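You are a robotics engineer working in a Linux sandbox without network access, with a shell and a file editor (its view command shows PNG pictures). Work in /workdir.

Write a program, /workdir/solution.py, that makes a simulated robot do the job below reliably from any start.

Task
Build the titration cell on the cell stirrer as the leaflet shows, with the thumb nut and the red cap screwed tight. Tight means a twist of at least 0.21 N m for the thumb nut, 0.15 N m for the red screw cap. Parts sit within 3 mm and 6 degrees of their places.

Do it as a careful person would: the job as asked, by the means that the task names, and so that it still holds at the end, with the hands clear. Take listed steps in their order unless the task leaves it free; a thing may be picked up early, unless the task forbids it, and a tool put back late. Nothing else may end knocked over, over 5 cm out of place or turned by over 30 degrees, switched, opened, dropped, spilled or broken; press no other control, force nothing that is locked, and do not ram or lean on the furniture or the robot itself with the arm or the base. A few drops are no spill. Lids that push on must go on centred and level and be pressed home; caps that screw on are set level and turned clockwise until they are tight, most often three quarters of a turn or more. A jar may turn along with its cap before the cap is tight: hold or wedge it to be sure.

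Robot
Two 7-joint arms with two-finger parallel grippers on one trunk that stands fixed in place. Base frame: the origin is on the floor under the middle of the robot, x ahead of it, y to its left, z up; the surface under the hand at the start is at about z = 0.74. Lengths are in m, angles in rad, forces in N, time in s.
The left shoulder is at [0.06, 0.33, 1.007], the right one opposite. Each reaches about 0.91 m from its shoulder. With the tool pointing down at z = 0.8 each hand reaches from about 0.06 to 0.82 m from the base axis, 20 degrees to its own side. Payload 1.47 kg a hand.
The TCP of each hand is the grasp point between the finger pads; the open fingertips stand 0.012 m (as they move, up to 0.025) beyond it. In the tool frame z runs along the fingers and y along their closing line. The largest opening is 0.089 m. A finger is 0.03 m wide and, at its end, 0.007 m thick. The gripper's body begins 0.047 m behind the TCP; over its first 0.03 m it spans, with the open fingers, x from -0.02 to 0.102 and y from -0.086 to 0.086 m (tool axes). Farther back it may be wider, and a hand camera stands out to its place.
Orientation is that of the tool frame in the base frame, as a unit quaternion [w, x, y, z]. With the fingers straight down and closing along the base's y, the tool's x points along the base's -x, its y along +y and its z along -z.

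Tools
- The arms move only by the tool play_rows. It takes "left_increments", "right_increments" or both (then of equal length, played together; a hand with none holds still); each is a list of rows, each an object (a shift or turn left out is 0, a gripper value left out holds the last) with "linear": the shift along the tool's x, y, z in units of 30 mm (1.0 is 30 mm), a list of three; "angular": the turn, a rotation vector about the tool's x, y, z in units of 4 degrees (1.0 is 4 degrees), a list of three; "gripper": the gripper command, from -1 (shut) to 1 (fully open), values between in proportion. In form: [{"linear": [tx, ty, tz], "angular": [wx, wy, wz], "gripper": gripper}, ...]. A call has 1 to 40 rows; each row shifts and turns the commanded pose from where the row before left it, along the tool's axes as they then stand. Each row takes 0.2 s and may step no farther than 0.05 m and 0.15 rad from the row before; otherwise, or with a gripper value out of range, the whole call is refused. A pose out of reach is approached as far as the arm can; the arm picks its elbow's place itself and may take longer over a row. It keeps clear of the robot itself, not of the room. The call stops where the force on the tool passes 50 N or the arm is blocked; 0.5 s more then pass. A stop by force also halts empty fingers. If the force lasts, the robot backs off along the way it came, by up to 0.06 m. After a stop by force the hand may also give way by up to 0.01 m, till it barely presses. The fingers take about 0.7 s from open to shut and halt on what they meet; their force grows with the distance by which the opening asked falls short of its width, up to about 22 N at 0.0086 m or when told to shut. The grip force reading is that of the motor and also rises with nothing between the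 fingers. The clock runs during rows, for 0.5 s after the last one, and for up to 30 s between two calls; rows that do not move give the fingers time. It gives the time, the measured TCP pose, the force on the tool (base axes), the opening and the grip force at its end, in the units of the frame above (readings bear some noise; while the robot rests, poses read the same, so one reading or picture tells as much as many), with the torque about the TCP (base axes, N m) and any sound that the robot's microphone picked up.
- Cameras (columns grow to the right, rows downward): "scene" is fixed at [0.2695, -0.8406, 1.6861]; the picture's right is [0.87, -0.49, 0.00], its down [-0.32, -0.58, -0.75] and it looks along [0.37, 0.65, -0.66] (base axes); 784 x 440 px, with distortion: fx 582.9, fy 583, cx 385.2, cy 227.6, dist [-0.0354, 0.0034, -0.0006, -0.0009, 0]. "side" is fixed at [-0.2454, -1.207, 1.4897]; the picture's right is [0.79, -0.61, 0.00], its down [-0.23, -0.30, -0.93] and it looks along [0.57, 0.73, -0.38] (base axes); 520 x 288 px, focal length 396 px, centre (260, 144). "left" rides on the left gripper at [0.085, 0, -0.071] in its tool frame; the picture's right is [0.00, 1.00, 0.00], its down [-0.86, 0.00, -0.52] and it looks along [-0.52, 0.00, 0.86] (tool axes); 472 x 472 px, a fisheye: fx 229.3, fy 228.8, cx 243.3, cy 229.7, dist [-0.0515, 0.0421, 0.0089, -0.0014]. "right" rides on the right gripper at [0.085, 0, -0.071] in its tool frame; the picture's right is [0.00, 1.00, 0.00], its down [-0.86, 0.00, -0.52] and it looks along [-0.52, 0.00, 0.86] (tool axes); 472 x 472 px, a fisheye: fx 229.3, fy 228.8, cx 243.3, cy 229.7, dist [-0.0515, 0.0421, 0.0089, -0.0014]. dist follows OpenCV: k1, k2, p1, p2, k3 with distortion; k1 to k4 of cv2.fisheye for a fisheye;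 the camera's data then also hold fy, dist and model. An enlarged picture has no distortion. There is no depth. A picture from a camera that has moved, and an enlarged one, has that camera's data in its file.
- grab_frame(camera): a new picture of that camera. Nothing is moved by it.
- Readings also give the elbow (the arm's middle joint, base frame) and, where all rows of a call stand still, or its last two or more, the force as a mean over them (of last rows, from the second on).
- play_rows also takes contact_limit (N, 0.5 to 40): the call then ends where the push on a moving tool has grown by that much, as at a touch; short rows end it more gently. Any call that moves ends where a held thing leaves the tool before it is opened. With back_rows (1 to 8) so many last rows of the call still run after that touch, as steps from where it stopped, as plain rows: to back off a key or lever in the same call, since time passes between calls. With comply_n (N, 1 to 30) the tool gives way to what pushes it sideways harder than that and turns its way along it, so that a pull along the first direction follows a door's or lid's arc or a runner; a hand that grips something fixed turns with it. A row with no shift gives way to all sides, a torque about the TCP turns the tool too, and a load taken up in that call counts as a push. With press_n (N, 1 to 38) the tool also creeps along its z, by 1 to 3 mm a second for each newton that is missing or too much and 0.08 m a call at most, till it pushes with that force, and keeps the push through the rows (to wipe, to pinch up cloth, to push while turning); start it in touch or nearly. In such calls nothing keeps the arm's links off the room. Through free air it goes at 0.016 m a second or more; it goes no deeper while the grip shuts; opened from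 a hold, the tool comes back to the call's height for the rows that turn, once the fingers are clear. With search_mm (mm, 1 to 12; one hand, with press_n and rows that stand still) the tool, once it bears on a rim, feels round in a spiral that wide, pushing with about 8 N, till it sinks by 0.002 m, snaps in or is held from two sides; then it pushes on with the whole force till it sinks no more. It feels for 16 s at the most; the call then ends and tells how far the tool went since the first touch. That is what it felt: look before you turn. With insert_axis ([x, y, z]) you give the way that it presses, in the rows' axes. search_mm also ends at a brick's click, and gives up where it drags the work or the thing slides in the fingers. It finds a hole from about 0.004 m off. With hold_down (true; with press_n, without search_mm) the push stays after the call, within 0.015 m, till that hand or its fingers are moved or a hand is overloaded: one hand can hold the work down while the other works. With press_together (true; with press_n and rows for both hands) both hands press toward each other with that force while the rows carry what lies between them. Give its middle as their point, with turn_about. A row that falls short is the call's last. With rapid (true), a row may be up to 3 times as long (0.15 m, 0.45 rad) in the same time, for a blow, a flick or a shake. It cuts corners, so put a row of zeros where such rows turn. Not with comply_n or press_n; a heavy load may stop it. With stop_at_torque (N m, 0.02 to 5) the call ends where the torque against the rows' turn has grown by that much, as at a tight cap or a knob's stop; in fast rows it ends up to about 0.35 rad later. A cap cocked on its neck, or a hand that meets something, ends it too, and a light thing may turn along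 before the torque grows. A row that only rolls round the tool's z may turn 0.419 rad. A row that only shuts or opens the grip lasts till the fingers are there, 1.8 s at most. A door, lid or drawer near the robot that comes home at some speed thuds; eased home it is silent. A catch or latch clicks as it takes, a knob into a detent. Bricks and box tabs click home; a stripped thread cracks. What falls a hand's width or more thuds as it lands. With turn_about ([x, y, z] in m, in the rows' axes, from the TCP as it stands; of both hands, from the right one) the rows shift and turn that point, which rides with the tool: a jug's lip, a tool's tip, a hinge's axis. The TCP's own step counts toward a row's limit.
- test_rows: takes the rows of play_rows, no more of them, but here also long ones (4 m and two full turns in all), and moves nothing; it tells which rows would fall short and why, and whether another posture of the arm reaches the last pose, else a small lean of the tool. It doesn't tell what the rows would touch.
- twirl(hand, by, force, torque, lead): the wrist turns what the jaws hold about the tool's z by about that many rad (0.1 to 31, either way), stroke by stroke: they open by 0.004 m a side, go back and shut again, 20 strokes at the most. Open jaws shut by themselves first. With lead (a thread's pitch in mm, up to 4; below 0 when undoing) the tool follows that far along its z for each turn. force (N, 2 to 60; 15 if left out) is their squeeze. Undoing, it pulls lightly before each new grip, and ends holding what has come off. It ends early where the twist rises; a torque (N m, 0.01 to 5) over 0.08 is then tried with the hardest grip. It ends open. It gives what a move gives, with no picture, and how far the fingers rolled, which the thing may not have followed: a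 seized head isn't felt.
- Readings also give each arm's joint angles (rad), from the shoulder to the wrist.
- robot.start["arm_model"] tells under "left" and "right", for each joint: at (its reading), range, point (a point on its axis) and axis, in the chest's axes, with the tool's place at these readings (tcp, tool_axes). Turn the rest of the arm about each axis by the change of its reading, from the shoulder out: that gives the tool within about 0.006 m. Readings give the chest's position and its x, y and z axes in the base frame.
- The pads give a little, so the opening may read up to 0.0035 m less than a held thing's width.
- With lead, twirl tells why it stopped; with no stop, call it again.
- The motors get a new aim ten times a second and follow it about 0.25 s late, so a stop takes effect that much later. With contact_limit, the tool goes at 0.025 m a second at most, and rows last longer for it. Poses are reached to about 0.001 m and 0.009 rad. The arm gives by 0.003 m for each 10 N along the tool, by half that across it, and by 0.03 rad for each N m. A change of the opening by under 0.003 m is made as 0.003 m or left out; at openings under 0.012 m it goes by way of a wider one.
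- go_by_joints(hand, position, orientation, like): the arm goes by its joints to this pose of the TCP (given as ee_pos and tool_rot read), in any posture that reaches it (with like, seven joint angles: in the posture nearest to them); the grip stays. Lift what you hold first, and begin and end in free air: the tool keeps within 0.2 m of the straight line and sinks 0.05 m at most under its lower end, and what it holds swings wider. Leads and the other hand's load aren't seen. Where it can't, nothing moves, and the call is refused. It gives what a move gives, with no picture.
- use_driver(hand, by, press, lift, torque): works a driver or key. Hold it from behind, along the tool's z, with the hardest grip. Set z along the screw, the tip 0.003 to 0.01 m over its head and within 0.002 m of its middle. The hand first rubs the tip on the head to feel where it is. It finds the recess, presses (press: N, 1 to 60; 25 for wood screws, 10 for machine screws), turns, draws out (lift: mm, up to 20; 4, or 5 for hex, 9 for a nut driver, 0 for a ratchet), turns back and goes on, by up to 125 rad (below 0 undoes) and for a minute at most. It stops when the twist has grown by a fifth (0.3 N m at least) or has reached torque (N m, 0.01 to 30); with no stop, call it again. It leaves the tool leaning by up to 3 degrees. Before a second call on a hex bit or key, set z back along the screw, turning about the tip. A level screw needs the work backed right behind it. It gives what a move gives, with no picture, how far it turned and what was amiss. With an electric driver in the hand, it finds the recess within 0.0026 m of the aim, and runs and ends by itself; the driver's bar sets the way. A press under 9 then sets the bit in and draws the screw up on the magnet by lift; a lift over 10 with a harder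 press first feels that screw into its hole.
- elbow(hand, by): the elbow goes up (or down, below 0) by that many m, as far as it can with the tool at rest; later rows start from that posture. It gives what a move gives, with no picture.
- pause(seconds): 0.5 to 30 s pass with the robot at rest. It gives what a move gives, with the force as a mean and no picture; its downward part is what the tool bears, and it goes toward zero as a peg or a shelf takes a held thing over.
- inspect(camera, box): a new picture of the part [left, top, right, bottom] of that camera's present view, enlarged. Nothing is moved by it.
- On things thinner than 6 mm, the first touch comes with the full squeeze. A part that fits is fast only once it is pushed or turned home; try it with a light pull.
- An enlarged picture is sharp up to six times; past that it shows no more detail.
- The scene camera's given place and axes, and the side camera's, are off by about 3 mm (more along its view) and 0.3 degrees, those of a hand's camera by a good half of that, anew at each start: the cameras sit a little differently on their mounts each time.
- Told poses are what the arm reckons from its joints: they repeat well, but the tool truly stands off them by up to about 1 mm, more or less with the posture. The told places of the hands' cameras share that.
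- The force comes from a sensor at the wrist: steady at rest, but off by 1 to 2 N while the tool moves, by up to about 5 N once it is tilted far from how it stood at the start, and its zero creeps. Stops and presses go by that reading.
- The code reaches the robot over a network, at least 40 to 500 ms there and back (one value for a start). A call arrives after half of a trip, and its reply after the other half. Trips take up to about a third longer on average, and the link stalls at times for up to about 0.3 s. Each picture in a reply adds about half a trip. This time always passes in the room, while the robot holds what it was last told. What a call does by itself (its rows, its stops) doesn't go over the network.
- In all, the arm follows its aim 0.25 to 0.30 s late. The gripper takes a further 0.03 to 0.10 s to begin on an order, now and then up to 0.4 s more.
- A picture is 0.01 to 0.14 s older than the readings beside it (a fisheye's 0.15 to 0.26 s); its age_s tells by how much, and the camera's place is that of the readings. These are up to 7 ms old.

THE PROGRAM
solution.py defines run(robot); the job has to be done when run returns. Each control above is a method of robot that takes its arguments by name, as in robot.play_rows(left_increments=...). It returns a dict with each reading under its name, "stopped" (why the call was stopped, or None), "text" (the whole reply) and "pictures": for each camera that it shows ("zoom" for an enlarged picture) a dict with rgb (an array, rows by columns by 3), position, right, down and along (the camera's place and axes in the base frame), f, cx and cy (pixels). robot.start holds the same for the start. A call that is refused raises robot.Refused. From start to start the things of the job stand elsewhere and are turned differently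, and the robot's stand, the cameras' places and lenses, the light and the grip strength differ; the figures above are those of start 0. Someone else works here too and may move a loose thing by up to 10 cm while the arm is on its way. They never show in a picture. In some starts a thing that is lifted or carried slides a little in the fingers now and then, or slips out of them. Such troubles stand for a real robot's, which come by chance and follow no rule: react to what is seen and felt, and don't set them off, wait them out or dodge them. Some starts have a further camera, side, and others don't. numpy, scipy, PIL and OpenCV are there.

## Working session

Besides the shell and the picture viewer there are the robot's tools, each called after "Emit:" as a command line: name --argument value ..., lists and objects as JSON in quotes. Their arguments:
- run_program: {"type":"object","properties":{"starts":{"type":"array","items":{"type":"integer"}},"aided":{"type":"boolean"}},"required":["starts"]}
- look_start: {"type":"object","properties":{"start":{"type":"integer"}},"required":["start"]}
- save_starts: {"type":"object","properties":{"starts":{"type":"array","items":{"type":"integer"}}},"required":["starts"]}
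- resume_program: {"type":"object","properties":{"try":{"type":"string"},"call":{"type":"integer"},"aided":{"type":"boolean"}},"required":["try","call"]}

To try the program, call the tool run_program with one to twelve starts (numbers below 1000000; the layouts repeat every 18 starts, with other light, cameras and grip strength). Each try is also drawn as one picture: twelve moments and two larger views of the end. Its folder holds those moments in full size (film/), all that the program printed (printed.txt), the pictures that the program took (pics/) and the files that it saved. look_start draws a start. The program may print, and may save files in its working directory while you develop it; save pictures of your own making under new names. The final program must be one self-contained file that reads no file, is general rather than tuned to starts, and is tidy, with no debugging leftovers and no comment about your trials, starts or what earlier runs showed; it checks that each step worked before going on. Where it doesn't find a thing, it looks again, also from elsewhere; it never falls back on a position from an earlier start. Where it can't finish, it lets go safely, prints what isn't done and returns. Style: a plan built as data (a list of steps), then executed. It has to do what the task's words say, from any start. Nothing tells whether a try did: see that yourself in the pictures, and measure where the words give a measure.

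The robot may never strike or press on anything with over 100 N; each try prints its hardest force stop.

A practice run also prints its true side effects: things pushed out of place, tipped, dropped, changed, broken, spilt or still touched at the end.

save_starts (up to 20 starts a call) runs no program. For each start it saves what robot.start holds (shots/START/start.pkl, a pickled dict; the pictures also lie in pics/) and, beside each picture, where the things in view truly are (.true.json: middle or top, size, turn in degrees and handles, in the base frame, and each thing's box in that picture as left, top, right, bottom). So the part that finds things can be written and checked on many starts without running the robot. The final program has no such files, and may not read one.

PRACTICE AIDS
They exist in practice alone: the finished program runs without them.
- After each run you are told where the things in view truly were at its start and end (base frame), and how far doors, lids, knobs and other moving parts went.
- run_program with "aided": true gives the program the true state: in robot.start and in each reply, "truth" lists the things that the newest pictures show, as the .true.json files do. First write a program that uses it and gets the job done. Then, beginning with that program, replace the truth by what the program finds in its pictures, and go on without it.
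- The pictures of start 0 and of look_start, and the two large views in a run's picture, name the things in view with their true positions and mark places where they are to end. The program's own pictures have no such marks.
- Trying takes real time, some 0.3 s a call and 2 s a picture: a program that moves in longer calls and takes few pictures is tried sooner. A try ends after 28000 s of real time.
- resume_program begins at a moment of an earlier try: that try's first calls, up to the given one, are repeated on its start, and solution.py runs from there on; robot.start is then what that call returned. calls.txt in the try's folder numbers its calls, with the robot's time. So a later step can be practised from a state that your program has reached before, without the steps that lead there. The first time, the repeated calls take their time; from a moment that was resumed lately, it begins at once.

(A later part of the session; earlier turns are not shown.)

```bash
cd /workdir; cat src/d_hand.py src/e_room.py
```

```text
# ---------------------------------------------------------------- hands and arms

CAMERA = np.array([85.0, 0.0, -71.0]) * MM
MOUNT = pose_of(CAMERA, (0, np.radians(-31.12), 0)) @ spin(np.pi / 2)      # its axes: right, down and along
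FULL_OPENING = 0.089
ELBOW_LIMIT = 0.356     # farther to the left, the elbow may meet the wall


def fingertip(opening):
    """How far the fingertips stand beyond the TCP."""
    return np.sqrt(0.055 ** 2 - (opening / 2 - 0.0095) ** 2) - 0.030


def finger_boxes(opening):
    """Plates, spines, knuckles and linkages of both fingers, as pairs of corners in the tool frame."""
    boxes = [[(-16, 0, -40), (16, 7, 0)], [(-8.3, 7, -40), (8.3, 13.5, -8)], [(-14, 2, -58), (14, 17, -39)]]
    boxes += [[(-14, 10 + 7 * k, -80), (14, 17 + 7 * k, -44 - 6.5 * k)] for k in (1, 2, 3, 4)]
    boxes = MM * np.array(boxes) + (0, opening / 2, fingertip(opening))
    return np.sort(np.concatenate([boxes, boxes * (1, -1, 1)]), axis=1)


PALM, *BACK_OF_HAND = MM * np.array([[(-22, -51, -150), (38, 51, -47)], [(-58, -19, -125), (-33, 19, -82)],
                                     [(75, -16, -104), (115, 16, -66)], [(-50, -50, -290), (50, 50, -150)]])


def hand_points(opening, spacing):
    """Points on those faces of the hand and the wrist that may look down, sparser toward the back."""
    faces = []
    for low, high in (*finger_boxes(opening), PALM, *BACK_OF_HAND):
        step = spacing * max(1.0, (PALM[1, 2] - high[2]) / 0.03 + 1) * np.array([1, 1, 1.6])
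        faces += [lattice((*low[:2], high[2]), high, step), lattice(low, (low[0], *high[1:]), step),
                  lattice((high[0], *low[1:]), high, 2 * step)]
    return np.concatenate(faces)


def camera_equations(tools, point):
    """Least squares for a camera's error, given looks at one point from several tool poses.

    Gives the normal matrix, and how the error would shift the point's apparent place from the mean, in each look.
    """
    rays, axes = (point - carry(tools, CAMERA[None])), np.swapaxes(tools[:, :3, :3], 1, 2)
    moves = np.concatenate([axes, np.cross(axes, rays)], 1)
    shifts = np.swapaxes(moves[..., 2:] * rays[..., :2] / rays[..., 2:] - moves[..., :2], 1, 2)
    shifts = (shifts - shifts.mean(0)).reshape(-1, 6)
    return shifts.T @ shifts + np.diag((0.2 * MM / np.repeat([2 * MM, 0.003], 3)) ** 2), shifts


class Kinematics:
    """Joint angles and poses of one arm. Postures are solved with the elbow upright, in the arm's own plane."""

    def __init__(self, model, chest):
        self.told = np.array(model["at"])
        self.points = np.array(model["point"]) + chest
        self.axes = np.array(model["axis"]) / norm(model["axis"], axis=1, keepdims=True)
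        self.tool = pose_of(np.add(model["tcp"], chest), Rotation.from_matrix(model["tool_axes"]).inv().as_rotvec())

    def forward(self, angles):
        """For rows of angles: the tool's poses, and a point on each joint's axis with that axis."""
        pose, points, axes = np.tile(np.eye(4), (len(angles), 1, 1)), [], []
        for point, axis, change in zip(self.points, self.axes, (angles - self.told).T):
            points.append(carry(pose, point[None])[:, 0])
            axes.append(pose[:, :3, :3] @ axis)
            pose = pose @ pose_of(point, np.outer(change, axis)) @ pose_of(-point)
        return pose @ self.tool, np.stack(points, 1), np.stack(axes, 1)

    def solve(self, poses):
        """Angles for poses, and how much each posture strains the arm (infinite if it is out of reach)."""
        shape, poses = poses.shape[:-2], poses.reshape(-1, 4, 4)
        wrist = poses[:, :3, 3] - 0.247 * poses[:, :3, 2] - self.points[0]
        angles = np.tile([0.0, 0.2, 0.0, 1.6, 0.0, 1.2, 0.0], (len(poses), 1))
        angles[:, 0] = np.arctan2(wrist[:, 1], wrist[:, 0]) * self.axes[0, 2]
        tool, _, axes = self.forward(angles)
        wanted = inverse(tool) @ poses
        angles[:, 6] = np.arctan2(wanted[:, 1, 0], wanted[:, 0, 0]) * (axes[:, 6] * tool[:, :3, 2]).sum(1)
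        for _ in range(14):
            tool, points, axes = self.forward(angles)
            error = np.c_[poses[:, :3, 3] - tool[:, :3, 3], 0.25 * rotvec_of(poses @ inverse(tool))]
            moves = np.concatenate([np.cross(axes, tool[:, None, :3, 3] - points), 0.25 * axes], 2)
            moves[:, 2] = 0
            damped = np.swapaxes(moves, 1, 2) @ moves + 1e-4 * np.eye(6)
            step = (moves @ np.linalg.solve(damped, error[..., None]))[..., 0]
            angles += step * 0.4 / np.abs(step).max(1, keepdims=True).clip(0.4)
        elbow, bend, roll = angles[:, 3], angles[:, 5], np.abs(angles[:, 6])
        # how near the arm is to each of its limits: 1 at the limit, 0 where it is at ease
        near = np.max([(0.8 - elbow) / 0.25, (elbow - 2.6) / 0.3, (0.4 - bend) / 0.25, (roll - 2.2) / 0.5,
                       (points[:, 3, 1] - ELBOW_LIMIT) / 0.012 + 1], 0).clip(0)
        strain = 3 * (1.1 - elbow).clip(0) + 0.1 * roll + 8 * near ** 2
        strain[(near > 1) | (norm(error, axis=1) > MM)] = np.inf
        return angles.reshape(shape + (7,)), strain.reshape(shape)


@dataclass
class Load:
    """A part in a hand. A place is what it stands on (None for the table) and its pose on that."""
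    name: str
    in_hand: np.ndarray     # its pose in the tool frame
    origin: tuple           # the place that it was taken from
    target: tuple = None    # the place that it is bound for

    @property
    def kind(self):
        return KINDS[self.name]


class Arm:
    """The moves, the touch and the sight of one arm."""

    def __init__(self, robot, side, readings):
        self.robot, self.side, self.readings = robot, side, readings
        self.kinematics = Kinematics(robot.start["arm_model"][side], robot.start["chest position"])
        self.outward = 1 if side == "left" else -1
        self.home = pose_of((0.22, 0.33 * self.outward, 1.15)) @ attitude(0.0, 0.26)
        self.hub = pose_of((0.45, 0.28 * self.outward, 1.12)) @ attitude(0.0, 0.26)
        self.mount = MOUNT                          # the camera's pose in the tool frame
        self.white = None                           # the table's colour, as this camera shows it
        self.load = None                            # the part that it holds
        self.aim = self.pose                        # the commanded pose

    def read(self, what):
        return np.array(self.readings[f"{self.side}_{what}"])

    @property
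    def pose(self):
        return pose_of(self.read("ee_pos"), Rotation.from_quat(np.roll(self.read("tool_rot"), -1)).as_rotvec())

    @property
    def holds(self):
        return self.load is not None and self.read("width") / MM > self.load.kind.grip.width - 5

    def call(self, control, may_stop=False, **arguments):
        try:
            reply = getattr(self.robot, control)(**arguments)
        except self.robot.Refused as refusal:
            raise Trouble(f"the {self.side} arm refused a move: {refusal}") from refusal
        self.readings.update(reply)
        if reply["stopped"]:
            self.aim = self.pose
        if self.load and not self.holds:
            raise Trouble(f"the {self.load.name} slipped out of the fingers")
        if reply["stopped"] and not may_stop:
            raise Trouble(f"the {self.side} arm was stopped: {reply['stopped']}")
        return reply

    def play(self, rows, **options):
        """Plays rows; tells whether one of the options ended them early."""
        may_stop = bool(options.keys() - {"turn_about"})
        for first in range(0, len(rows), 40):
            arguments = {f"{self.side}_increments": rows[first:first + 40], **options}
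            if self.call("play_rows", may_stop, **arguments)["stopped"]:
                return True
        return False

    def follow(self, poses, **options):
        """Moves the tool through poses, one row for each."""
        steps, self.aim = inverse(np.r_[[self.aim], poses[:-1]]) @ poses, poses[-1]
        rows = [{"linear": (step[:3, 3] / 0.03).tolist(), "angular": (rotvec_of(step) / np.radians(4)).tolist()}
                for step in steps]
        return self.play(rows, **options)

    def glide(self, goal, stride=0.015, **options):
        """Moves the tool along a straight line."""
        shift, turn = (goal - self.aim)[:3, 3], rotvec_of(goal @ inverse(self.aim))
        count = int(max(norm(shift) / stride, norm(turn) / 0.12)) + 1
        return self.follow(nudged(self.aim, np.outer(np.arange(1, count + 1) / count, np.r_[shift, turn])), **options)

    def sink_to(self, height, force=5.0):
        """Lowers the TCP gently to a height or to a touch; gives how far short of the height it is."""
        far = lift(height - self.aim[2, 3]) @ self.aim
        if self.aim[2, 3] - height < 0.03 or not self.glide(lift(0.018) @ far, 0.005, contact_limit=force):
            self.glide(far, 0.003, contact_limit=force)
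        return self.pose[2, 3] - height

    def feel(self):
        """Feels round for the hole under the held part and lets the part sink into it."""
        self.play([{}] * 8, press_n=8, search_mm=4, insert_axis=(-self.aim[2, :3]).tolist())
        self.aim = self.pose

    def press_along(self, shift, force):
        """Presses down on what the held part touches and moves sideways meanwhile."""
        count = int(norm(shift) / MM) + 1
        rows = [{}] * 5 + [{"linear": (shift @ self.aim[:3, :3] / count / 0.03).tolist()}] * count + [{}] * 2
        self.play(rows, press_n=force, insert_axis=(-self.aim[2, :3]).tolist())
        self.aim = self.pose

    def ease(self, idle):
        """Rises until the tool no longer presses; `idle` is what it bears in free air."""
        for _ in range(5):
            push = self.read("wrist_force")[2] - idle
            if push > 1.2:
                self.glide(lift(0.45 * MM * push) @ self.aim)
        self.aim = self.pose

    def turn(self, pivot, angle, **options):
        """Turns the tool clockwise about the vertical through a point of the tool frame."""
        count = int(abs(angle) / 0.135) + 1
        row = {"angular": (-self.aim[2, :3] * angle / count / np.radians(4)).tolist()}
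        stopped = self.play([row] * count, turn_about=pivot.tolist(), **options)
        self.aim = self.pose
        return stopped

    def twist(self, pivot):
        """The torque that the tool feels about the vertical through a point of the tool frame."""
        return (self.read("wrist_torque") - np.cross(self.pose[:3, :3] @ pivot, self.read("wrist_force")))[2]

    def swing(self, pose, angles):
        quaternion = np.roll(Rotation.from_matrix(pose[:3, :3]).as_quat(), 1)
        self.call("go_by_joints", hand=self.side, position=pose[:3, 3].tolist(), orientation=quaternion.tolist(),
                  like=angles.tolist())
        self.aim = pose

    def open_to(self, opening):
        self.play([{"gripper": float(np.clip(2 * opening / FULL_OPENING - 1, -1, 1))}])

    def rest(self):
        self.call("pause", seconds=0.5)

    def screens(self, with_load=True):
        """Outlines of what the hand and its load hide from the camera."""
        boxes = [*finger_boxes(self.read("width")), PALM]
        hulls = [lattice(box.min(0) - MM, box.max(0) + MM) for box in boxes]
        if self.load and with_load:
            hulls += [carry(self.load.in_hand, solid.hull()) for solid in self.load.kind.body]
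        return [carry(self.pose, hull) for hull in hulls]

    def look(self, points, margin, screens=()):
        """An enlarged picture that takes in the points and a margin round them."""
        lens, camera = self.robot.start["pictures"][self.side], self.pose @ self.mount
        right, down, along = carry(inverse(camera), points).T
        aside = np.hypot(right, down) + 1e-9
        pixels = np.c_[right, down] * (lens["f"] * np.arctan2(aside, along) / aside)[:, None] + (lens["cx"], lens["cy"])
        half = np.clip(np.ptp(pixels, axis=0).max() / 2 + lens["f"] * margin / np.hypot(aside, along).mean(), 40, 140)
        middle = np.clip((pixels.min(0) + pixels.max(0)) / 2, half, len(lens["rgb"]) - half)
        corner, size = (middle - half).astype(int), int(2 * half)
        picture = self.call("inspect", camera=self.side, box=np.r_[corner, corner + size].tolist())["pictures"]["zoom"]
        return View(picture, camera, screens, self.white)


# ---------------------------------------------------------------- the room: where things are, and ways round them

LEANS = np.radians(np.arange(0, 41, 5))
HEADINGS = np.radians(np.arange(0, 360, 10))
OFFSETS = np.array([-9.0, -4.5, 0.0, 4.5, 9.0])     # of a part's axis from the middle of the pads, mm
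TALLEST = TABLE + 0.11                              # no loose part reaches higher
TO_TAKE, TO_LEAVE = 10 * MM, 5 * MM                 # how much wider than a part the fingers open
NEIGHBOUR = Kind((Solid(5, 0, 30, at=(0, -300), half=(400, 290)), Solid(5, 0, 270, at=(250, -350), half=(150, 290))))
RESTING_HAND = Kind((Solid(100, 0, 900),))


def grasps_of(grip):
    """Tool poses in a part's frame, by lean, offset and heading, and how poor a hold each gives."""
    sine = np.sin(LEANS)[:, None]
    crossing = grip.floor + (OFFSETS + 16) * sine       # the height at which the pads' end crosses the part's axis
    overlap = np.minimum(grip.top - crossing, (15 - OFFSETS) / (sine + 1e-6))
    anchors = pose_of(np.r_[grip.at, 0] * MM) @ lift(crossing * MM)
    tools = pose_of(-np.outer(OFFSETS * MM, [1, 0, 0]) - fingertip(grip.width * MM) * UP)
    poses = anchors[:, :, None] @ attitude(HEADINGS[None, None], LEANS[:, None, None]) @ tools[None, :, None]
    cost = 1.7 * LEANS[:, None] + np.abs(OFFSETS + 12 * sine) / 15 + 0.3 * (6 - overlap).clip(0)
    # a part held off its middle would tip between the fingers unless they close along that line
    tipping = 0.04 * np.abs(np.c_[np.cos(HEADINGS), np.sin(HEADINGS)] @ grip.at)
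    return poses, np.where(overlap < 3, np.inf, cost)[..., None] + tipping


def righting_grasps(grip):
    """Tool poses in a toppled part's frame, by lean and offset, with the fingers pointing to its foot; their cost."""
    leans, offsets = np.radians([-35, -25, -15, -5, 55, 60, 65]), np.arange(0, 19, 3)
    corner = 16 * np.abs(np.sin(leans))[:, None]        # how far the pads' lowest corner is under their end's middle
    ends = pose_of(MM * np.stack(np.broadcast_arrays(offsets - corner, 0, grip.floor + corner), -1))
    poses = ends @ attitude(np.pi * (leans > 0), leans)[:, None] @ lift(-fingertip(grip.width * MM))
    return poses[:, :, None], offsets[:, None] / 6


class Room:
    """What is known of the things on the table, and the planning that goes by it."""

    def __init__(self, arms):
        self.arms = arms
        self.where = {}     # poses of the things that are not in a hand
        self.on = {}        # what a thing stands in or on, if not the table

    def frame(self, name):
        """A thing's pose; the base frame for None, which stands for the table."""
        return self.where[name] if name else np.eye(4)

    def pose_at(self, place):
        support, seat = place
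        return self.frame(support) @ seat

    def put(self, name, place):
        self.where[name] = self.pose_at(place)
        if place[0]:
            self.on[name] = place[0]

    def remove(self, name):
        """Forgets where a thing is; gives what it stood on."""
        self.where.pop(name, None)
        return self.on.pop(name, None)

    def move(self, name, pose):
        """Notes a thing's new pose, and those of the things that stand on it."""
        for other in [other for other, base in self.on.items() if base == name]:
            self.move(other, pose @ inverse(self.where[name]) @ self.where[other])
        self.where[name] = pose

    def stack_under(self, name):
        """A thing and what it stands on, down to the one that stands on the table."""
        return [name] + (self.stack_under(self.on[name]) if name in self.on else [])

    def found(self, name, pose):
        """Notes a thing's new pose, and shifts along all that stands with it."""
        lowest = self.stack_under(name)[-1]
        self.move(lowest, pose @ inverse(self.where[name]) @ self.where[lowest])

    def outlines(self):
        return [carry(pose, solid.hull()) for name, pose in self.where.items() for solid in KINDS[name].body]

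    def free_spot(self, near):
        """A pose on the table, well away from all things and not far from a point."""
        spots = lattice((0.38, -0.3, TABLE), (0.68, 0.3, TABLE), 0.02)
        room = np.min([norm((spots - pose[:3, 3])[:, :2], axis=1) - KINDS[name].extent
                       for name, pose in self.where.items() if name != "leaflet"], 0)
        return pose_of(spots[np.argmax(room.clip(max=0.1) - 0.15 * norm(spots - near, axis=1))])

    def screens(self, name):
        """Outlines of what may stand between a camera and the upper edges of a thing."""
        level = carry(self.where[name], KINDS[name].rim)[:, 2].min()
        hulls = [carry(pose, solid.hull()) for other, pose in self.where.items() if other != name
                 for solid in KINDS[other].body if np.isinf(solid.wall)]
        return [np.maximum(hull, (-np.inf, -np.inf, level)) for hull in hulls if hull[:, 2].max() > level + 2 * MM]

    def clearance(self, arm, poses, points, without=None, upward=1.0):
        """For each tool pose, the smallest gap between points of the tool frame and anything else."""
        points = carry(poses.astype(np.float32), points.astype(np.float32))
        x, y, z = points.reshape(-1, 3).T
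        gaps = np.minimum(np.minimum(FRONT_WALL - x, LEFT_WALL - y), np.minimum(upward * (z - TABLE), FAR))
        things = [(KINDS[name], pose) for name, pose in self.where.items() if name != without]
        things += [(RESTING_HAND, pose_of((*other.home[:2, 3], TABLE))) for other in self.arms if other is not arm]
        for kind, pose in things + [(NEIGHBOUR, pose_of((0.6, -0.42, TABLE)))]:
            gaps = np.minimum(gaps, kind.gap(pose, points.reshape(-1, 3), upward))
        return gaps.reshape(points.shape[:-1]).min(-1)

    def moving_points(self, arm):
        points = hand_points(arm.read("width"), 0.009)
        return np.r_[points, carry(arm.load.in_hand, arm.load.kind.points)] if arm.load else points

    def above(self, arm, pose):
        """The lowest pose straight over this one at which the hand and its load are in free air."""
        poses = lift(np.arange(0.01, 0.2, 0.005)) @ pose
        gaps = self.clearance(arm, poses, self.moving_points(arm)).clip(max=0.018)
        return poses[np.argmax(gaps - 0.001 * (arm.kinematics.solve(poses)[1] - 2).clip(0))]

    def route(self, arm, goal):
        """Poses and postures through which the arm gets to a pose by its joints, clear of everything."""
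        def raised(pose):
            inward = (arm.kinematics.points[0] - pose[:3, 3]) * (1, 1, 0)
            return [pose_of(height * (UP + slant * inward / norm(inward))) @ pose
                    for height in (0.03, 0.06, 0.1, 0.15, 0.2) for slant in (0.0, 0.5)]

        stops = np.array([arm.pose, *raised(arm.pose), arm.hub, *raised(goal), goal])
        angles, strain = arm.kinematics.solve(stops)
        if np.isinf(strain[-1]):
            raise Trouble(f"the {arm.side} arm does not reach its goal")
        angles[0], points = arm.read("joint angles"), self.moving_points(arm)
        elbow_limit = max(ELBOW_LIMIT, arm.read("elbow")[1] + 3 * MM)
        needed = min(0.014, 0.8 * self.clearance(arm, stops[[0, -1]], points).min())

        @cache
        def is_free(first, second):
            tools, joints, _ = arm.kinematics.forward(np.linspace(angles[first], angles[second], 30))
            tools[:, :3, 3] += np.linspace(*(stops[[first, second], :3, 3] - tools[[0, -1], :3, 3]), 30)
            return joints[:, 3, 1].max() < elbow_limit and self.clearance(arm, tools, points).min() > needed

        usable = np.flatnonzero(np.isfinite(strain))
        choices = [[[]] + [[stop] for stop in usable if low <= stop < high]
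                   for low, high in itertools.pairwise((1, 11, 12, 22))]
        routes = [[0, *sum(via, []), 22] for via in itertools.product(*choices)]
        routes.sort(key=lambda route: (norm(np.diff(stops[route, :3, 3], axis=0), axis=1) + 0.03).sum())
        for route in routes:
            if all(is_free(*leg) for leg in itertools.pairwise(route)):
                return list(zip(stops[route[1:]], angles[route[1:]]))
        raise Trouble(f"the {arm.side} arm has no free way to its goal")

    def hidden(self, arm, poses, name):
        """For each tool pose, the share of a thing's edges that the fingers, the load or other things hide."""
        targets = carry(self.where[name], KINDS[name].rim)
        eyes = carry(poses, CAMERA[None])
        sights = eyes[:, :, None] + (targets - eyes)[:, :, None] * np.linspace(0.1, 0.96, 36)[:, None]
        sights = sights.reshape(len(poses), -1, 3)
        hidden = np.min([KINDS[other].gap(at, sights.reshape(-1, 3)) for other, at in self.where.items()
                         if other != name], 0) < 0
        local = carry(inverse(poses), sights).reshape(-1, 3)
        for low, high in finger_boxes(arm.read("width")):
            hidden |= ((local > low - MM) & (local < high + MM)).all(1)
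        if arm.load:
            local = carry(inverse(arm.load.in_hand), local)
            hidden |= (arm.load.kind.gap(np.eye(4), local) < 2 * MM) & (local[:, 2] > 0)
        return hidden.reshape(len(poses), len(targets), -1).any(2).mean(1)

    def vantage(self, arm, pose, name):
        """A pose near this one from which the camera sees a thing past the load and the other things."""
        heading = spin(np.arctan2(pose[1, 0], pose[0, 0]))
        shifts = carry(heading, lattice((-0.12, -0.09, 0.0), (0.0, 0.09, 0.12), 0.0301))
        poses = pose_of(shifts) @ pose
        toward = carry(inverse(poses) @ self.where[name], KINDS[name].rim).mean(1) - CAMERA
        askew = np.arccos(toward @ MOUNT[:3, 2] / norm(toward, axis=1) * 0.999)
        cost = 4 * self.hidden(arm, poses, name) + 6 * norm(shifts, axis=1) + askew ** 2
        cost += 0.3 * arm.kinematics.solve(poses)[1]
        cost[self.clearance(arm, poses, self.moving_points(arm)) < 0.015] = np.inf
        return poses[cost.argmin()] if np.isfinite(cost.min()) else pose

    def plan_calibration(self, arm):
        """A thing, and tool poses over it from which looks at it tell the most about the camera's error."""
        options = []
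        for name in set(self.where) - {"rack", "leaflet", "glass", "black electrode", "drying tube"}:
            point, chosen = carry(self.where[name], KINDS[name].rim).mean(0), []
            level = max(self.where[name][2, 3] + KINDS[name].height, TALLEST) + 0.05
            for back in (0.0, CAMERA[0]):
                poses = pose_of((*point[:2], level)) @ attitude(HEADINGS, 0.0) @ pose_of((-back, 0, 0))
                angles, strain = arm.kinematics.solve(poses)
                usable = np.flatnonzero((strain < 1.5) & (self.hidden(arm, poses, name) < 0.15)
                                        & (self.clearance(arm, poses, self.moving_points(arm)) > 0.015))
                usable = usable[np.argsort(angles[usable, 6] * (-1 if back else 1))]
                chosen += [poses[index] for index in usable[::max(1, (len(usable) - 1) // 2)]]
            if len(chosen) > 3:
                options.append((-np.linalg.slogdet(camera_equations(np.array(chosen), point)[0])[1], name, chosen))
        return cheapest(options, f"the {arm.side} camera has nothing to be set by")

    def effort(self, arm, name, tools, spare, headroom):
        """The cost of working on a part at tool poses (by lean, offset and heading) and of rising from there."""
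        plain = tools[:, tools.shape[1] // 2, None]
        strain = arm.kinematics.solve(np.array([plain, lift(headroom) @ plain]))[1].max(0)
        cost = np.repeat(strain, tools.shape[1], 1)
        points = hand_points(min(FULL_OPENING, KINDS[name].grip.width * MM + spare), 0.0045)
        gaps = self.clearance(arm, tools[np.isfinite(cost)], points, without=name, upward=3.0)
        cost[np.isfinite(cost)] += np.where(gaps > 0.3 * MM, 4 * MM / gaps.clip(0.3 * MM), np.inf)
        return cost

    def headroom(self, name):
        """How far over its grasp the hand waits for a last look at a part."""
        kind, foot = KINDS[name], self.where[name][2, 3]
        return max(foot + kind.height, TALLEST) - foot - kind.grip.floor * MM

    def plan_transfer(self, name, seat, depth):
        """The arm, and its tool's pose in the part's frame, that move a part best."""
        kind, (grasps, hold) = KINDS[name], grasps_of(KINDS[name].grip)
        if kind.upright:
            hold[..., np.abs(np.sin(HEADINGS)) > 0.1] = np.inf
        options = []
        for arm in self.arms:
            taking = hold + self.effort(arm, name, self.where[name] @ grasps, TO_TAKE, self.headroom(name))
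            leaving = self.effort(arm, name, seat @ grasps, TO_LEAVE, depth + 0.03)
            total = taking + (leaving.min(2, keepdims=True) if kind.round else leaving)
            options.append((total.min(), arm, grasps[np.unravel_index(total.argmin(), total.shape)]))
        return cheapest(options, f"no grasp takes the {name} to its place")

    def ways_to_right(self, name, lying, seat, depth):
        """For each arm, the cost of standing a toppled part up at a seat, and the tool's pose in the part's frame."""
        grasps, hold = righting_grasps(KINDS[name].grip)
        standing = seat @ spin(HEADINGS) @ inverse(pose_of(*KINDS[name].upright)) @ grasps
        for arm in self.arms:
            total = hold + self.effort(arm, name, lying @ grasps, TO_TAKE, self.headroom(name))
            total += self.effort(arm, name, standing, TO_LEAVE, depth + 0.03).min(2, keepdims=True)
            yield total.min(), arm, grasps[np.unravel_index(total.argmin(), total.shape)]

    def plan_righting(self, name, seat, depth):
        return cheapest(self.ways_to_right(name, self.where[name], seat, depth), f"no grasp stands the {name} up")

    def plan_layover(self, name, seat, depth):
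        """A free pose on the table from which a toppled part is stood up better than from its own, if there is one."""
        spots = self.free_spot((self.where[name] + seat)[:3, 3] / 2) @ spin(HEADINGS[::3])
        options = [(cost, None) for cost, *_ in self.ways_to_right(name, self.where[name], seat, depth)]
        options += [(cost + 4, spot) for spot in spots for cost, *_ in self.ways_to_right(name, spot, seat, depth)]
        return cheapest(options, f"no grasp stands the {name} up")[0]

    def plan_seating(self, arm, seat, depth, drag=(0.0, 0.0, 0.0)):
        """The best turn for the held part at a seat; if it is to drag, the fingers should close along that way."""
        load = arm.load
        if not load.kind.round:
            return np.eye(4)
        tools = lift(2.5 * MM) @ seat @ spin(HEADINGS) @ inverse(load.in_hand)
        cost = self.effort(arm, load.name, tools[None, None], TO_LEAVE, depth + 0.03)[0, 0]
        cost += 6 * norm(np.cross(tools[:, :3, 1], drag), axis=1) ** 2
        return cheapest(zip(cost, spin(HEADINGS)), f"the {load.name} cannot be brought to its place")[0]

    def plan_strokes(self, name, tight):
        """The arm, its tool's pose in a screw part's frame at the start of a stroke, and the stroke's angle."""
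        grasps, hold = grasps_of(KINDS[name].grip)
        options = []
        for arm in self.arms:
            worst = cost = hold + self.effort(arm, name, tight @ grasps, TO_TAKE, 0.04)
            for count in range(1, 14):
                worst = np.maximum(worst, np.roll(cost, count, 2))
                best = np.unravel_index(worst.argmin(), worst.shape)
                options.append((worst[best] + 12 / count, arm, grasps[best], count * HEADINGS[1]))
        return cheapest(options, f"no grasp turns the {name}")


def cheapest(options, complaint):
    cost, *choice = min(options, key=lambda option: option[0], default=[np.inf])
    if np.isinf(cost):
        raise Trouble(complaint)
    return choice
```

```bash
cd /workdir; cat src/f_job.py
```

```text
# ---------------------------------------------------------------- skills

SURVEY_SPOTS = {"left": np.array([(0.70, 0.28), (0.46, 0.28), (0.62, 0.06)]),
                "right": np.array([(0.70, -0.20), (0.46, -0.26), (0.46, 0.0)])}
SURVEY_SHIFTS = ((0.0, 0.0), (0.04, -0.05), (-0.04, 0.03))
SEEN, LIKELY, SURE = 0.33, 0.45, 0.6    # likenesses: of a thing in its place, and of one that a search has found
CLOSE_SCALES = MM * np.array([3.0, 1.5, 0.7])
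TRIAL_SPOTS = [spin(2.4 * count)[:3, 0] * np.sqrt(count) * 0.8 * MM for count in range(20)]     # a sunflower spiral


def apart(name, first, second):
    """How far two poses of a thing are apart, at those of its edges where that is the most."""
    return norm(carry(first - second, KINDS[name].rim), axis=1).max()


def depth_in(place):
    """How deep a part stands in the place where it is kept."""
    support, seat = place
    return RACK_TOP - seat[2, 3] if support == "rack" else 0.0


class Job:
    """The skills of which the steps are made."""

    def __init__(self, robot):
        readings = dict(robot.start)
        self.arms = [Arm(robot, side, readings) for side in ("left", "right")]
        self.room = Room(self.arms)
        self.where = self.room.where
        self.lost = {}      # the loads that have slipped out of the fingers and are not yet found, by name

    def go(self, arm, goal):
        if not np.allclose(goal, arm.aim):
            for pose, angles in self.room.route(arm, goal):
                arm.swing(pose, angles)

    def rise(self, arm):
        arm.glide(self.room.above(arm, arm.aim), 0.008)

    def park(self, arm):
        if norm(arm.pose[:3, 3] - arm.home[:3, 3]) > 0.02:
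            self.go(arm, arm.home)

    def arm_near(self, name):
        return min(self.arms, key=lambda arm: norm((arm.pose - self.where[name])[:3, 3]))

    def make_way_for(self, arm):
        for other in self.arms:
            if other is not arm:
                self.park(other)

    # -------- finding things

    def overlook(self, arm, spot, screens=()):
        """A wide picture from high over a spot of the table, or from as near to that as the arm gets."""
        shoulder = arm.kinematics.points[0, :2]
        heading = np.arctan2(*(spot - shoulder)[::-1])
        shifts, turns = lattice((-0.15, -0.12), (0.15, 0.12), 0.0301), np.array([0.0, -0.5, 0.5])
        poses = (pose_of(np.c_[spot + shifts, np.full(len(shifts), 1.16)])[:, None] @ attitude(heading + turns, 0.26)
                 @ pose_of(-CAMERA))
        cost = arm.kinematics.solve(poses)[1] + 12 * norm(shifts, axis=1)[:, None] + 0.4 * np.abs(turns)
        self.go(arm, poses[np.unravel_index(cost.argmin(), cost.shape)])
        arm.rest()
        return arm.look(np.array([[*spot, TABLE]]), 0.22, [*arm.screens(), *screens])

    def survey(self, shift, screens=()):
        """Pictures of the whole bench."""
        views = []
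        for arm in self.arms:
            arm.open_to(FULL_OPENING)
            for spot in SURVEY_SPOTS[arm.side] + shift:
                views.append(self.overlook(arm, spot, screens))
                arm.white = views[-1].white
            self.park(arm)
        return views

    def find_kit(self):
        for shift in SURVEY_SHIFTS:
            views = self.survey(shift)
            for name in set(LOOSE) - set(self.where):
                stance = lift(TABLE) @ (LEAFLET_STANCE if name == "leaflet" else np.eye(4))
                pose, score = search(views, KINDS[name], stance, BENCH)
                if score > LIKELY:
                    self.where[name] = pose
            if set(LOOSE) <= set(self.where):
                break
        else:
            raise Trouble(f"not to be seen: {', '.join(sorted(set(LOOSE) - set(self.where)))}")

        def filled(rack):
            return {name: pose_of(carry(rack, MM * np.array([slot]))[0]) for name, slot in RACKED.items()}

        self.where.update(max(map(filled, self.where["rack"] @ HALF_TURNS), key=lambda parts: sum(
            likeness(views, KINDS[name].edges, pose[None], 4 * MM)[0] for name, pose in parts.items())))
        self.room.on.update(dict.fromkeys(RACKED, "rack"))

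    def search_again(self, view, name, reach):
        """The best pose in a picture for a thing that has been moved, with its likeness."""
        old = self.where[name]
        area = np.clip(old[:2, 3] + [[-reach], [reach]], *BENCH)
        pose, score = search([view], KINDS[name], lift(old[2, 3]), area)
        if KINDS[name].round:
            pose[:3, :3] = old[:3, :3]
        elif name == "rack":
            pose = max(pose @ HALF_TURNS, key=lambda turned: turned[:3, 0] @ old[:3, 0])
        return pose, score

    def review(self, arm, spot):
        """Looks down on a spot and notes what has been moved round it; tells whether all was in its place."""
        view, unmoved = self.overlook(arm, spot), True
        for name, old in list(self.where.items()):
            kind = KINDS[name]
            if name in self.room.on or name == "leaflet" or norm(old[:2, 3] - spot) > 0.2:
                continue
            if likeness([view], kind.edges, old[None], max(4, kind.grain) * MM)[0] < 0.3:
                pose, score = self.search_again(view, name, 0.12)
                if score > SURE:
                    self.room.found(name, pose)
                    unmoved = False
        return unmoved

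    def seek(self, arm, name):
        """Looks for a thing that is no longer where it was: round that place, then all over the bench."""
        stack = self.room.stack_under(name)
        name = next((other for other in stack if not KINDS[other].round), stack[-1])
        finds = []
        for spot in (self.where[name][:2, 3], *SURVEY_SPOTS[arm.side]):
            finds.append(self.search_again(self.overlook(arm, spot), name, np.inf))
            if finds[-1][1] > SURE:
                break
        pose, score = max(finds, key=lambda find: find[1])
        if score > LIKELY:
            self.room.found(name, pose)
        elif score < SEEN / 2 or apart(name, pose, self.where[name]) > 8 * MM:
            raise Trouble(f"the {name} is not to be seen")

    def measure(self, arm, name):
        """Takes a close look at a thing where it should be; gives its pose, or None if it is not there."""
        kind = KINDS[name]
        arm.rest()
        view = arm.look(carry(self.where[name], kind.rim), 0.015, arm.screens() + self.room.screens(name))
        nearby = pose_of(MM * lattice((-9, -9, 0), (9, 9, 0), 3)) @ self.where[name]
        pose = nearby[likeness([view], kind.edges, nearby, 3 * MM).argmax()]
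        pose, _ = refine([view], kind.edges, pose, ways_on_table(kind), CLOSE_SCALES)
        seen = likeness([view], kind.edges, pose[None], 2 * MM)[0] > SEEN
        return pose if seen and norm((pose - self.where[name])[:3, 3]) < 12 * MM else None

    def check_hold(self, arm):
        """Looks whether the held part has swivelled in the fingers, and if so notes how it now sits."""
        kind, held = arm.load.kind, arm.pose @ arm.load.in_hand
        lever = held[:3, :3] @ np.r_[kind.grip.at, 0] * MM
        ways = np.array([[*UP, 0, 0, 0], np.r_[np.cross(lever, UP), UP] / kind.extent])
        arm.rest()
        view = arm.look(carry(held, kind.points), 0.012, arm.screens(with_load=False))
        pose, score = refine([view], kind.edges, held, ways, CLOSE_SCALES)
        if score > SEEN / 2 and norm(rotvec_of(pose @ inverse(held))) > 0.02:
            arm.load.in_hand = inverse(arm.pose) @ pose

    def confirm(self, arm, name, pose):
        """Notes a thing's place as seen from a tool pose; tells whether it was about where it was thought to be."""
        self.go(arm, pose)
        seen = self.measure(arm, name)
        if seen is None:
            self.go(arm, self.room.vantage(arm, lift(0.05) @ pose, name))
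            seen = self.measure(arm, name)
        if seen is None:
            self.seek(arm, name)
            return False
        shift = apart(name, seen, self.where[name])
        self.room.found(name, seen)
        return shift < 8 * MM

    def sight(self, arm, name, near):
        """Finds a thing's exact place from a vantage near the pose that `near` gives."""
        for _ in range(3):
            if self.confirm(arm, name, self.room.vantage(arm, near(), name)):
                return
        raise Trouble(f"the {name} does not stay where it is seen")

    def is_seated(self, arm, name, tolerance):
        """Looks, if need be from several heights, whether a part is where it was left."""
        for height in (0.0, 0.05, 0.05):
            self.go(arm, self.room.vantage(arm, lift(height) @ arm.aim, name))
            pose = self.measure(arm, name)
            if pose is not None and apart(name, pose, self.where[name]) < tolerance:
                return True
        return False

    def look_into(self, arm, name):
        """Looks from above at a part that lies in a vessel; notes its pose and gives its stance."""
        def vantage():
            return self.room.vantage(arm, pose_of((self.where[vessel] - arm.aim)[:3, 3] * (1, 1, 0)) @ arm.aim, name)

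        vessel = self.room.on[name]
        self.make_way_for(arm)
        self.sight(arm, vessel, vantage)
        self.go(arm, self.room.vantage(arm, arm.aim, name))
        arm.rest()
        view = arm.look(carry(self.where[name], KINDS[name].rim), 0.02, arm.screens() + self.room.screens(name))
        area = self.where[vessel][:2, 3] + [[-0.012], [0.012]]
        score, stance, pose = search_fallen([view], name, self.where[name][2, 3], area)
        if score < LIKELY:
            raise Trouble(f"the {name} is not seen in the {vessel}")
        self.where[name] = refine([view], KINDS[stance].edges, pose, ways_on_table(KINDS[stance]), CLOSE_SCALES)[0]
        return stance

    # -------- handling things

    def close_on(self, arm, name, grasp):
        """Lowers the open fingers round a part and grips it; gives the part's pose in the tool frame."""
        grip, goal = KINDS[name].grip, self.where[name] @ grasp
        arm.glide(lift(arm.aim[2, 3] - goal[2, 3]) @ goal)
        if arm.sink_to(goal[2, 3], 6.0) > 3 * MM:
            raise Trouble(f"a finger met something beside the {name}")
        arm.open_to(0.0)
        if not -4 < arm.read("width") / MM - grip.width < 1.5:
            raise Trouble(f"the fingers did not close on the {name}")
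        in_hand = inverse(arm.pose) @ self.where[name]
        in_hand[1, 3] -= carry(in_hand, MM * np.r_[grip.at, grip.top][None])[0, 1]
        return in_hand

    def grip(self, name, plan, target, depth):
        """Closes a hand on a part, with the grasp that `plan` gives for taking it to a place; gives that arm."""
        reviewed = False
        for _ in range(5):
            arm, grasp = plan(name, self.room.pose_at(target), depth)
            self.make_way_for(arm)
            if not reviewed:
                reviewed = True
                if not self.review(arm, self.where[name][:2, 3]):
                    continue
            arm.open_to(KINDS[name].grip.width * MM + TO_TAKE)
            hover = self.room.above(arm, lift(self.room.headroom(name)) @ self.where[name] @ grasp)
            if self.confirm(arm, name, hover):
                self.go(arm, hover)
                in_hand = self.close_on(arm, name, grasp)
                support = self.room.remove(name)
                arm.load = Load(name, in_hand, (support, inverse(self.room.frame(support)) @ arm.pose @ in_hand))
                return arm
        raise Trouble(f"the {name} does not stay where it is seen")

    def take(self, name, target, depth):
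        """Picks a part up for a place; gives the arm that holds it."""
        if name in self.lost:
            self.retrieve(name)
        arm = self.grip(name, self.room.plan_transfer, target, depth)
        self.rise(arm)
        return arm

    def aim_at(self, arm, place, depth, drag=(0.0, 0.0, 0.0)):
        """Sights a place and the held part; gives the tool's pose that brings the part there."""
        def goal():
            return self.room.pose_at(place) @ turn @ inverse(arm.load.in_hand)

        turn = self.room.plan_seating(arm, self.room.pose_at(place), depth, drag)
        if place[0]:
            self.sight(arm, place[0], lambda: self.room.above(arm, lift(depth) @ goal()))
        if not arm.load.kind.round:
            self.check_hold(arm)
        return goal()

    def thread_on(self, arm, goal, depth):
        """Tries spots round the goal by light touches until the held part slips over its post; gives the goal there."""
        for spot in TRIAL_SPOTS:
            entry = pose_of(spot) @ lift(depth) @ goal
            arm.glide(lift(arm.aim[2, 3] - entry[2, 3]) @ entry)
            if not arm.glide(lift(-10 * MM) @ entry, 0.0013, contact_limit=2.5):
                return lift(-depth) @ entry
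            arm.glide(lift(max(4 * MM, entry[2, 3] + 2 * MM - arm.aim[2, 3])) @ arm.aim)
        raise Trouble(f"the {arm.load.name} does not go over its post")

    def lower(self, arm, goal, depth):
        """Lowers the held part until it bears, into a hole if `depth` is given; tells whether it is home.

        A part that has slid in the fingers is home while the tool is a little short of its goal, or past it.
        """
        def sink():
            return arm.sink_to(goal[2, 3] - 8 * MM) - 8 * MM

        self.go(arm, self.room.above(arm, lift(depth) @ goal))
        idle = arm.read("wrist_force")[2]
        if depth and not arm.load.kind.round:
            goal = self.thread_on(arm, goal, depth)
        short = sink()
        if depth and short > 1.5 * MM and arm.load.kind.round:
            arm.feel()
            short = sink()
        arm.ease(idle)
        return -5 * MM < short < np.clip((depth or np.inf) - 3 * MM, 1.5 * MM, 6 * MM)

    def let_go(self, arm, place):
        """Leaves the held part at a place: opens the fingers a little and draws them straight up."""
        load, arm.load = arm.load, None
        self.room.put(load.name, place)
        arm.open_to(load.kind.grip.width * MM + TO_LEAVE)
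        self.rise(arm)

    def put_down(self, arm, place):
        """Leaves the held part on the table or in the rack."""
        for _ in range(3):
            self.rise(arm)
            if self.lower(arm, self.aim_at(arm, place, depth_in(place)), depth_in(place)):
                break
        self.let_go(arm, place)

    # -------- getting over troubles

    def give_up_for_lost(self, load):
        self.room.remove(load.name)
        self.lost[load.name] = load

    def put_back(self, arm):
        """Leaves the held part where it was taken from or, failing that, on a free spot of the table."""
        load = arm.load
        try:
            self.put_down(arm, load.origin)
        except Trouble:
            if not arm.holds:
                raise
            self.put_down(arm, (None, self.room.free_spot(arm.pose[:3, 3])))
            self.give_up_for_lost(load)

    def trace(self, arm):
        """Looks whether a part that has slipped out of the fingers has fallen straight to its origin or its target."""
        load, last = arm.load, arm.pose @ arm.load.in_hand
        distance, place = min(((norm((self.room.pose_at(place) - last)[:2, 3]), place)
                               for place in (load.origin, load.target) if place), key=lambda pair: pair[0])
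        self.let_go(arm, place)
        if distance > 0.03 or not self.is_seated(arm, load.name, np.inf):
            self.give_up_for_lost(load)

    def retrieve(self, name):
        """Searches the bench for a lost part, and sees to it that it stands."""
        finds = []
        for stance in stances(name):
            self.room.remove(stance)
        self.make_way_for(self.arms[0])
        for shift in SURVEY_SHIFTS:
            finds.append(search_fallen(self.survey(shift, self.room.outlines()), name, TABLE, BENCH))
            if finds[-1][0] > SURE:
                break
        score, stance, pose = max(finds, key=lambda find: find[0])
        if score < LIKELY:
            raise Trouble(f"the {name} is not to be found")
        self.where[stance] = pose
        if stance == name:
            del self.lost[name]
        else:
            self.stand_up(name, stance)

    def stand_up(self, name, stance):
        """Stands a lost part up where it was taken from. If it lies awkwardly, it is first laid on a free spot."""
        origin = self.lost[name].origin
        layover = self.room.plan_layover(stance, self.room.pose_at(origin), depth_in(origin))
        if layover is not None:
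            self.put_down(self.grip(stance, self.room.plan_transfer, (None, layover), 0.0), (None, layover))
        arm = self.grip(stance, self.room.plan_righting, origin, depth_in(origin))
        arm.load = replace(self.lost.pop(name), in_hand=arm.load.in_hand @ pose_of(*KINDS[stance].upright))
        self.put_back(arm)
        if name in self.lost:
            raise Trouble(f"the {name} cannot be put back")

    def recover(self):
        """Leaves both hands empty and in free air."""
        for arm in self.arms:
            arm.aim = arm.pose
            if arm.holds:
                self.put_back(arm)
            elif arm.load:
                self.trace(arm)
            elif arm.pose[2, 3] < 1.05:
                arm.open_to(arm.read("width") + TO_LEAVE * (arm.read("finger_force") > 3))
                self.rise(arm)
```

```bash
cd /workdir; cat src/g_steps.py
```

```text
# ---------------------------------------------------------------- the steps

class Survey:
    """Finds the things of the kit."""

    def __str__(self):
        return "find the kit"

    def __call__(self, job):
        job.find_kit()


@dataclass(frozen=True)
class Calibrate:
    """Finds how a camera sits on its hand, from looks at one thing while the hand turns and shifts over it."""
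    side: str

    def __str__(self):
        return f"set the {self.side} camera"

    def __call__(self, job):
        arm = next(arm for arm in job.arms if arm.side == self.side)
        job.make_way_for(arm)
        name, poses = job.room.plan_calibration(arm)
        tools, points = [], []
        for pose in poses:
            if not job.confirm(arm, name, pose):
                raise Trouble(f"the {name} does not stay where it is seen")
            tools.append(arm.pose)
            points.append(carry(job.where[name], KINDS[name].rim).mean(0))
        normal, shifts = camera_equations(np.array(tools), np.mean(points, 0))
        scatter = (points - np.mean(points, 0))[:, :2].ravel()
        error = np.linalg.solve(normal, shifts.T @ scatter)
        if np.abs(shifts @ error - scatter).max() > 0.8 * MM:
            raise Trouble(f"the looks at the {name} do not agree")
        arm.mount = nudged(arm.mount, error[None])[0]


@dataclass(frozen=True)
class Fit:
    """Takes a part and sets it into or onto its base."""
    part: str
    base: str
    seat: tuple             # where its foot comes to rest, in the base's frame
    depth: float            # how far it goes in

    def __str__(self):
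        return f"fit the {self.part}"

    @property
    def place(self):
        return self.base, pose_of(MM * np.array(self.seat))

    def fetch(self, job, fall=0.0):
        """Takes the part and sights its base; gives the arm, and its tool's goal."""
        release = self.base, lift(fall) @ self.place[1]
        arm = job.take(self.part, release, self.depth * MM)
        arm.load.target = self.place
        return arm, job.aim_at(arm, release, self.depth * MM)

    def __call__(self, job):
        arm, goal = self.fetch(job)
        if not job.lower(arm, goal, self.depth * MM):
            raise Trouble(f"the {self.part} does not go in")
        job.let_go(arm, self.place)
        if not job.is_seated(arm, self.part, 4 * MM):
            raise Trouble(f"the {self.part} is not seen in its place")


@dataclass(frozen=True)
class Drop(Fit):
    """Takes a part as deep into its base as the fingers go, and lets go of it there."""
    fall: float

    def __call__(self, job):
        if job.room.on.get(self.part) != self.base:
            arm, goal = self.fetch(job, self.fall * MM)
            job.go(arm, job.room.above(arm, lift(self.depth * MM) @ goal))
            arm.sink_to(goal[2, 3], 4.0)
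            job.let_go(arm, self.place)
        job.look_into(job.arm_near(self.base), self.part)


@dataclass(frozen=True)
class Centre:
    """Brings a part to lie flat in the middle of its vessel, with the tip of a rod pressed on it."""
    part: str
    rod: str
    tolerance: float

    def __str__(self):
        return f"centre the {self.part}"

    def __call__(self, job):
        vessel, arm = job.room.on[self.part], job.arm_near(self.part)
        slack, way = 2.5 * MM, np.zeros(3)      # how far the rod goes before the part follows, and its last way
        for tolerance in MM * np.linspace(self.tolerance, 1.7 * self.tolerance, 9):
            stance = job.look_into(arm, self.part)
            top = job.where[self.part] @ lift(KINDS[stance].height)
            offset, axis = (top - job.where[vessel])[:3, 3] * (1, 1, 0), top[:3, 0]
            if stance != self.part:             # on its edge: tip it over, toward the middle
                shift, way = axis * (offset @ axis - np.copysign(12 * MM, offset @ axis)) - offset, np.zeros(3)
            elif norm(offset) > tolerance:
                slack, way = np.clip(slack - 0.7 * offset @ way, MM, 6 * MM), -offset / norm(offset)
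                top, shift = pose_of(-0.4 * offset) @ top, way * (norm(offset) + slack)
            else:
                return job.recover()
            spot = inverse(job.where[vessel]) @ top
            depth = KINDS[vessel].height - spot[2, 3]
            if not arm.load:
                arm = job.take(self.rod, (vessel, spot), depth)
            job.lower(arm, job.aim_at(arm, (vessel, spot), depth, shift / norm(shift)), 0.0)
            arm.press_along(shift, 5.0)
            job.rise(arm)
        raise Trouble(f"the {self.part} does not come to lie in the middle")


@dataclass(frozen=True)
class Screw:
    """Turns a part that rests on its thread clockwise, stroke by stroke, until it is tight."""
    part: str
    pitch: float
    seat: float             # about the height of its foot in its base's frame, when it is tight
    torque: float           # what counts as tight

    def __str__(self):
        return f"screw the {self.part} tight"

    def tighten(self, arm, pivot, idle, stroke):
        """Turns on in small steps while the part resists; tells whether it got tight, with some to spare."""
        for count in range(int(min(stroke, 0.8) / 0.05)):
            arm.turn(pivot, 0.05)
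            twist = arm.twist(pivot) - idle
            if twist > self.torque + 0.08:
                return True
            if count > 4 and twist < 0.06:
                break
        return False

    def __call__(self, job):
        name, where, opening = self.part, job.where, KINDS[self.part].grip.width * MM + TO_TAKE
        lowest = where[job.room.on[name]][2, 3] + self.seat * MM
        travel = where[name][2, 3] - lowest
        arm, grasp, stroke = job.room.plan_strokes(name, lift(-travel) @ where[name])
        job.make_way_for(arm)
        arm.open_to(opening)
        job.sight(arm, name, lambda: job.room.above(arm, lift(0.03) @ where[name] @ grasp))
        job.go(arm, job.room.above(arm, lift(0.015) @ where[name] @ grasp))
        job.close_on(arm, name, grasp)
        pivot, turned = inverse(grasp)[:3, 3] + 8 * MM * grasp[2, :3], 0.0

        def regrip(angle):
            """Takes a new hold at the start of the stroke; gives the twist that the empty hand reads there."""
            start = where[name] @ grasp
            arm.open_to(opening)
            arm.turn(pivot, -angle)
            arm.swing(start, arm.kinematics.solve(start)[0])
            idle = arm.twist(pivot)
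            arm.open_to(0.0)
            if arm.read("width") / MM < KINDS[name].grip.width - 4:
                raise Trouble(f"the fingers did not close on the {name}")
            return idle

        while turned < 2 * np.pi * (travel / MM / self.pitch + 2):
            before = arm.pose
            snug = arm.turn(pivot, stroke, comply_n=1.5, stop_at_torque=0.12)
            motion = arm.pose @ inverse(before)
            angle = -rotvec_of(motion)[2]
            turned += angle
            if angle > 0.45:
                axis = np.linalg.solve(np.eye(2) - spin(-angle)[:2, :2], (arm.pose - spin(-angle) @ before)[:2, 3])
                job.room.found(name, pose_of((*(axis - where[name][:2, 3]) * angle / 4, 0)) @ where[name])
            where[name] = lift(-min(angle * self.pitch * MM / (2 * np.pi), where[name][2, 3] - lowest)) @ where[name]
            idle = regrip(angle)
            if snug or angle < stroke - 0.2:
                before = arm.pose
                if self.tighten(arm, pivot, idle, stroke):
                    if where[name][2, 3] - lowest > 4 * MM:
                        raise Trouble(f"the {name} binds before it is down")
                    arm.open_to(opening - TO_TAKE + TO_LEAVE)
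                    return job.rise(arm)
                regrip(-rotvec_of(arm.pose @ inverse(before))[2])
        raise Trouble(f"the {name} does not get tight")


class Withdraw:
    """Leaves the hands empty and clear of the work."""

    def __str__(self):
        return "take the hands away"

    def __call__(self, job):
        job.recover()
        for arm in job.arms:
            job.park(arm)


PLAN = [
    Survey(),
    Calibrate("left"),
    Calibrate("right"),
    Fit("glass", "stirrer", (0, 0, 42), 16),
    Drop("disc", "glass", (0, 0, 4), 48, fall=49),
    Centre("disc", "gas tube", 1.5),
    Fit("lid", "stirrer", (0, 0, 135), 38),
    Fit("thumb nut", "lid", (*POST, 43), 3),
    Screw("thumb nut", 1.25, 35.3, 0.21),
    Fit("septum", "lid", (*NECK, 34), 7),
    Fit("red cap", "lid", (*NECK, 38), 11),
    Screw("red cap", 3.0, 31.0, 0.15),
    Fit("right sleeve", "lid", (*RIGHT_PORT, 7), 12),
    Fit("left sleeve", "lid", (*LEFT_PORT, 7), 12),
    Fit("wide sleeve", "lid", (*WIDE_PORT, 7), 12),
    Fit("black electrode", "left sleeve", (0, 0, -43), 64),
    Fit("gas tube", "right sleeve", (0, 0, -43), 64),
    Fit("generator", "wide sleeve", (0, 0, -43), 64),
    Fit("drying tube", "generator", (0, 0, 78), 12),
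    Withdraw(),
]
TRIES = 4
DISPENSABLE = (Calibrate, Centre)       # the steps after one of these can be done without it


def attempt(job, step):
    """Does a step, starting it afresh after each trouble; tells whether it got done."""
    troubles = []
    for _ in range(TRIES):
        try:
            if troubles:
                job.recover()
            step(job)
            return True
        except Trouble as trouble:
            troubles.append(trouble)
    print(f"Could not {step}: {troubles[-1]}.")
    return False


def run(robot):
    job = Job(robot)
    for index, step in enumerate(PLAN):
        if not attempt(job, step):
            attempt(job, Withdraw())
            if not isinstance(step, DISPENSABLE):
                print(f"Not done: {'; '.join(map(str, PLAN[index:]))}.")
                return
```

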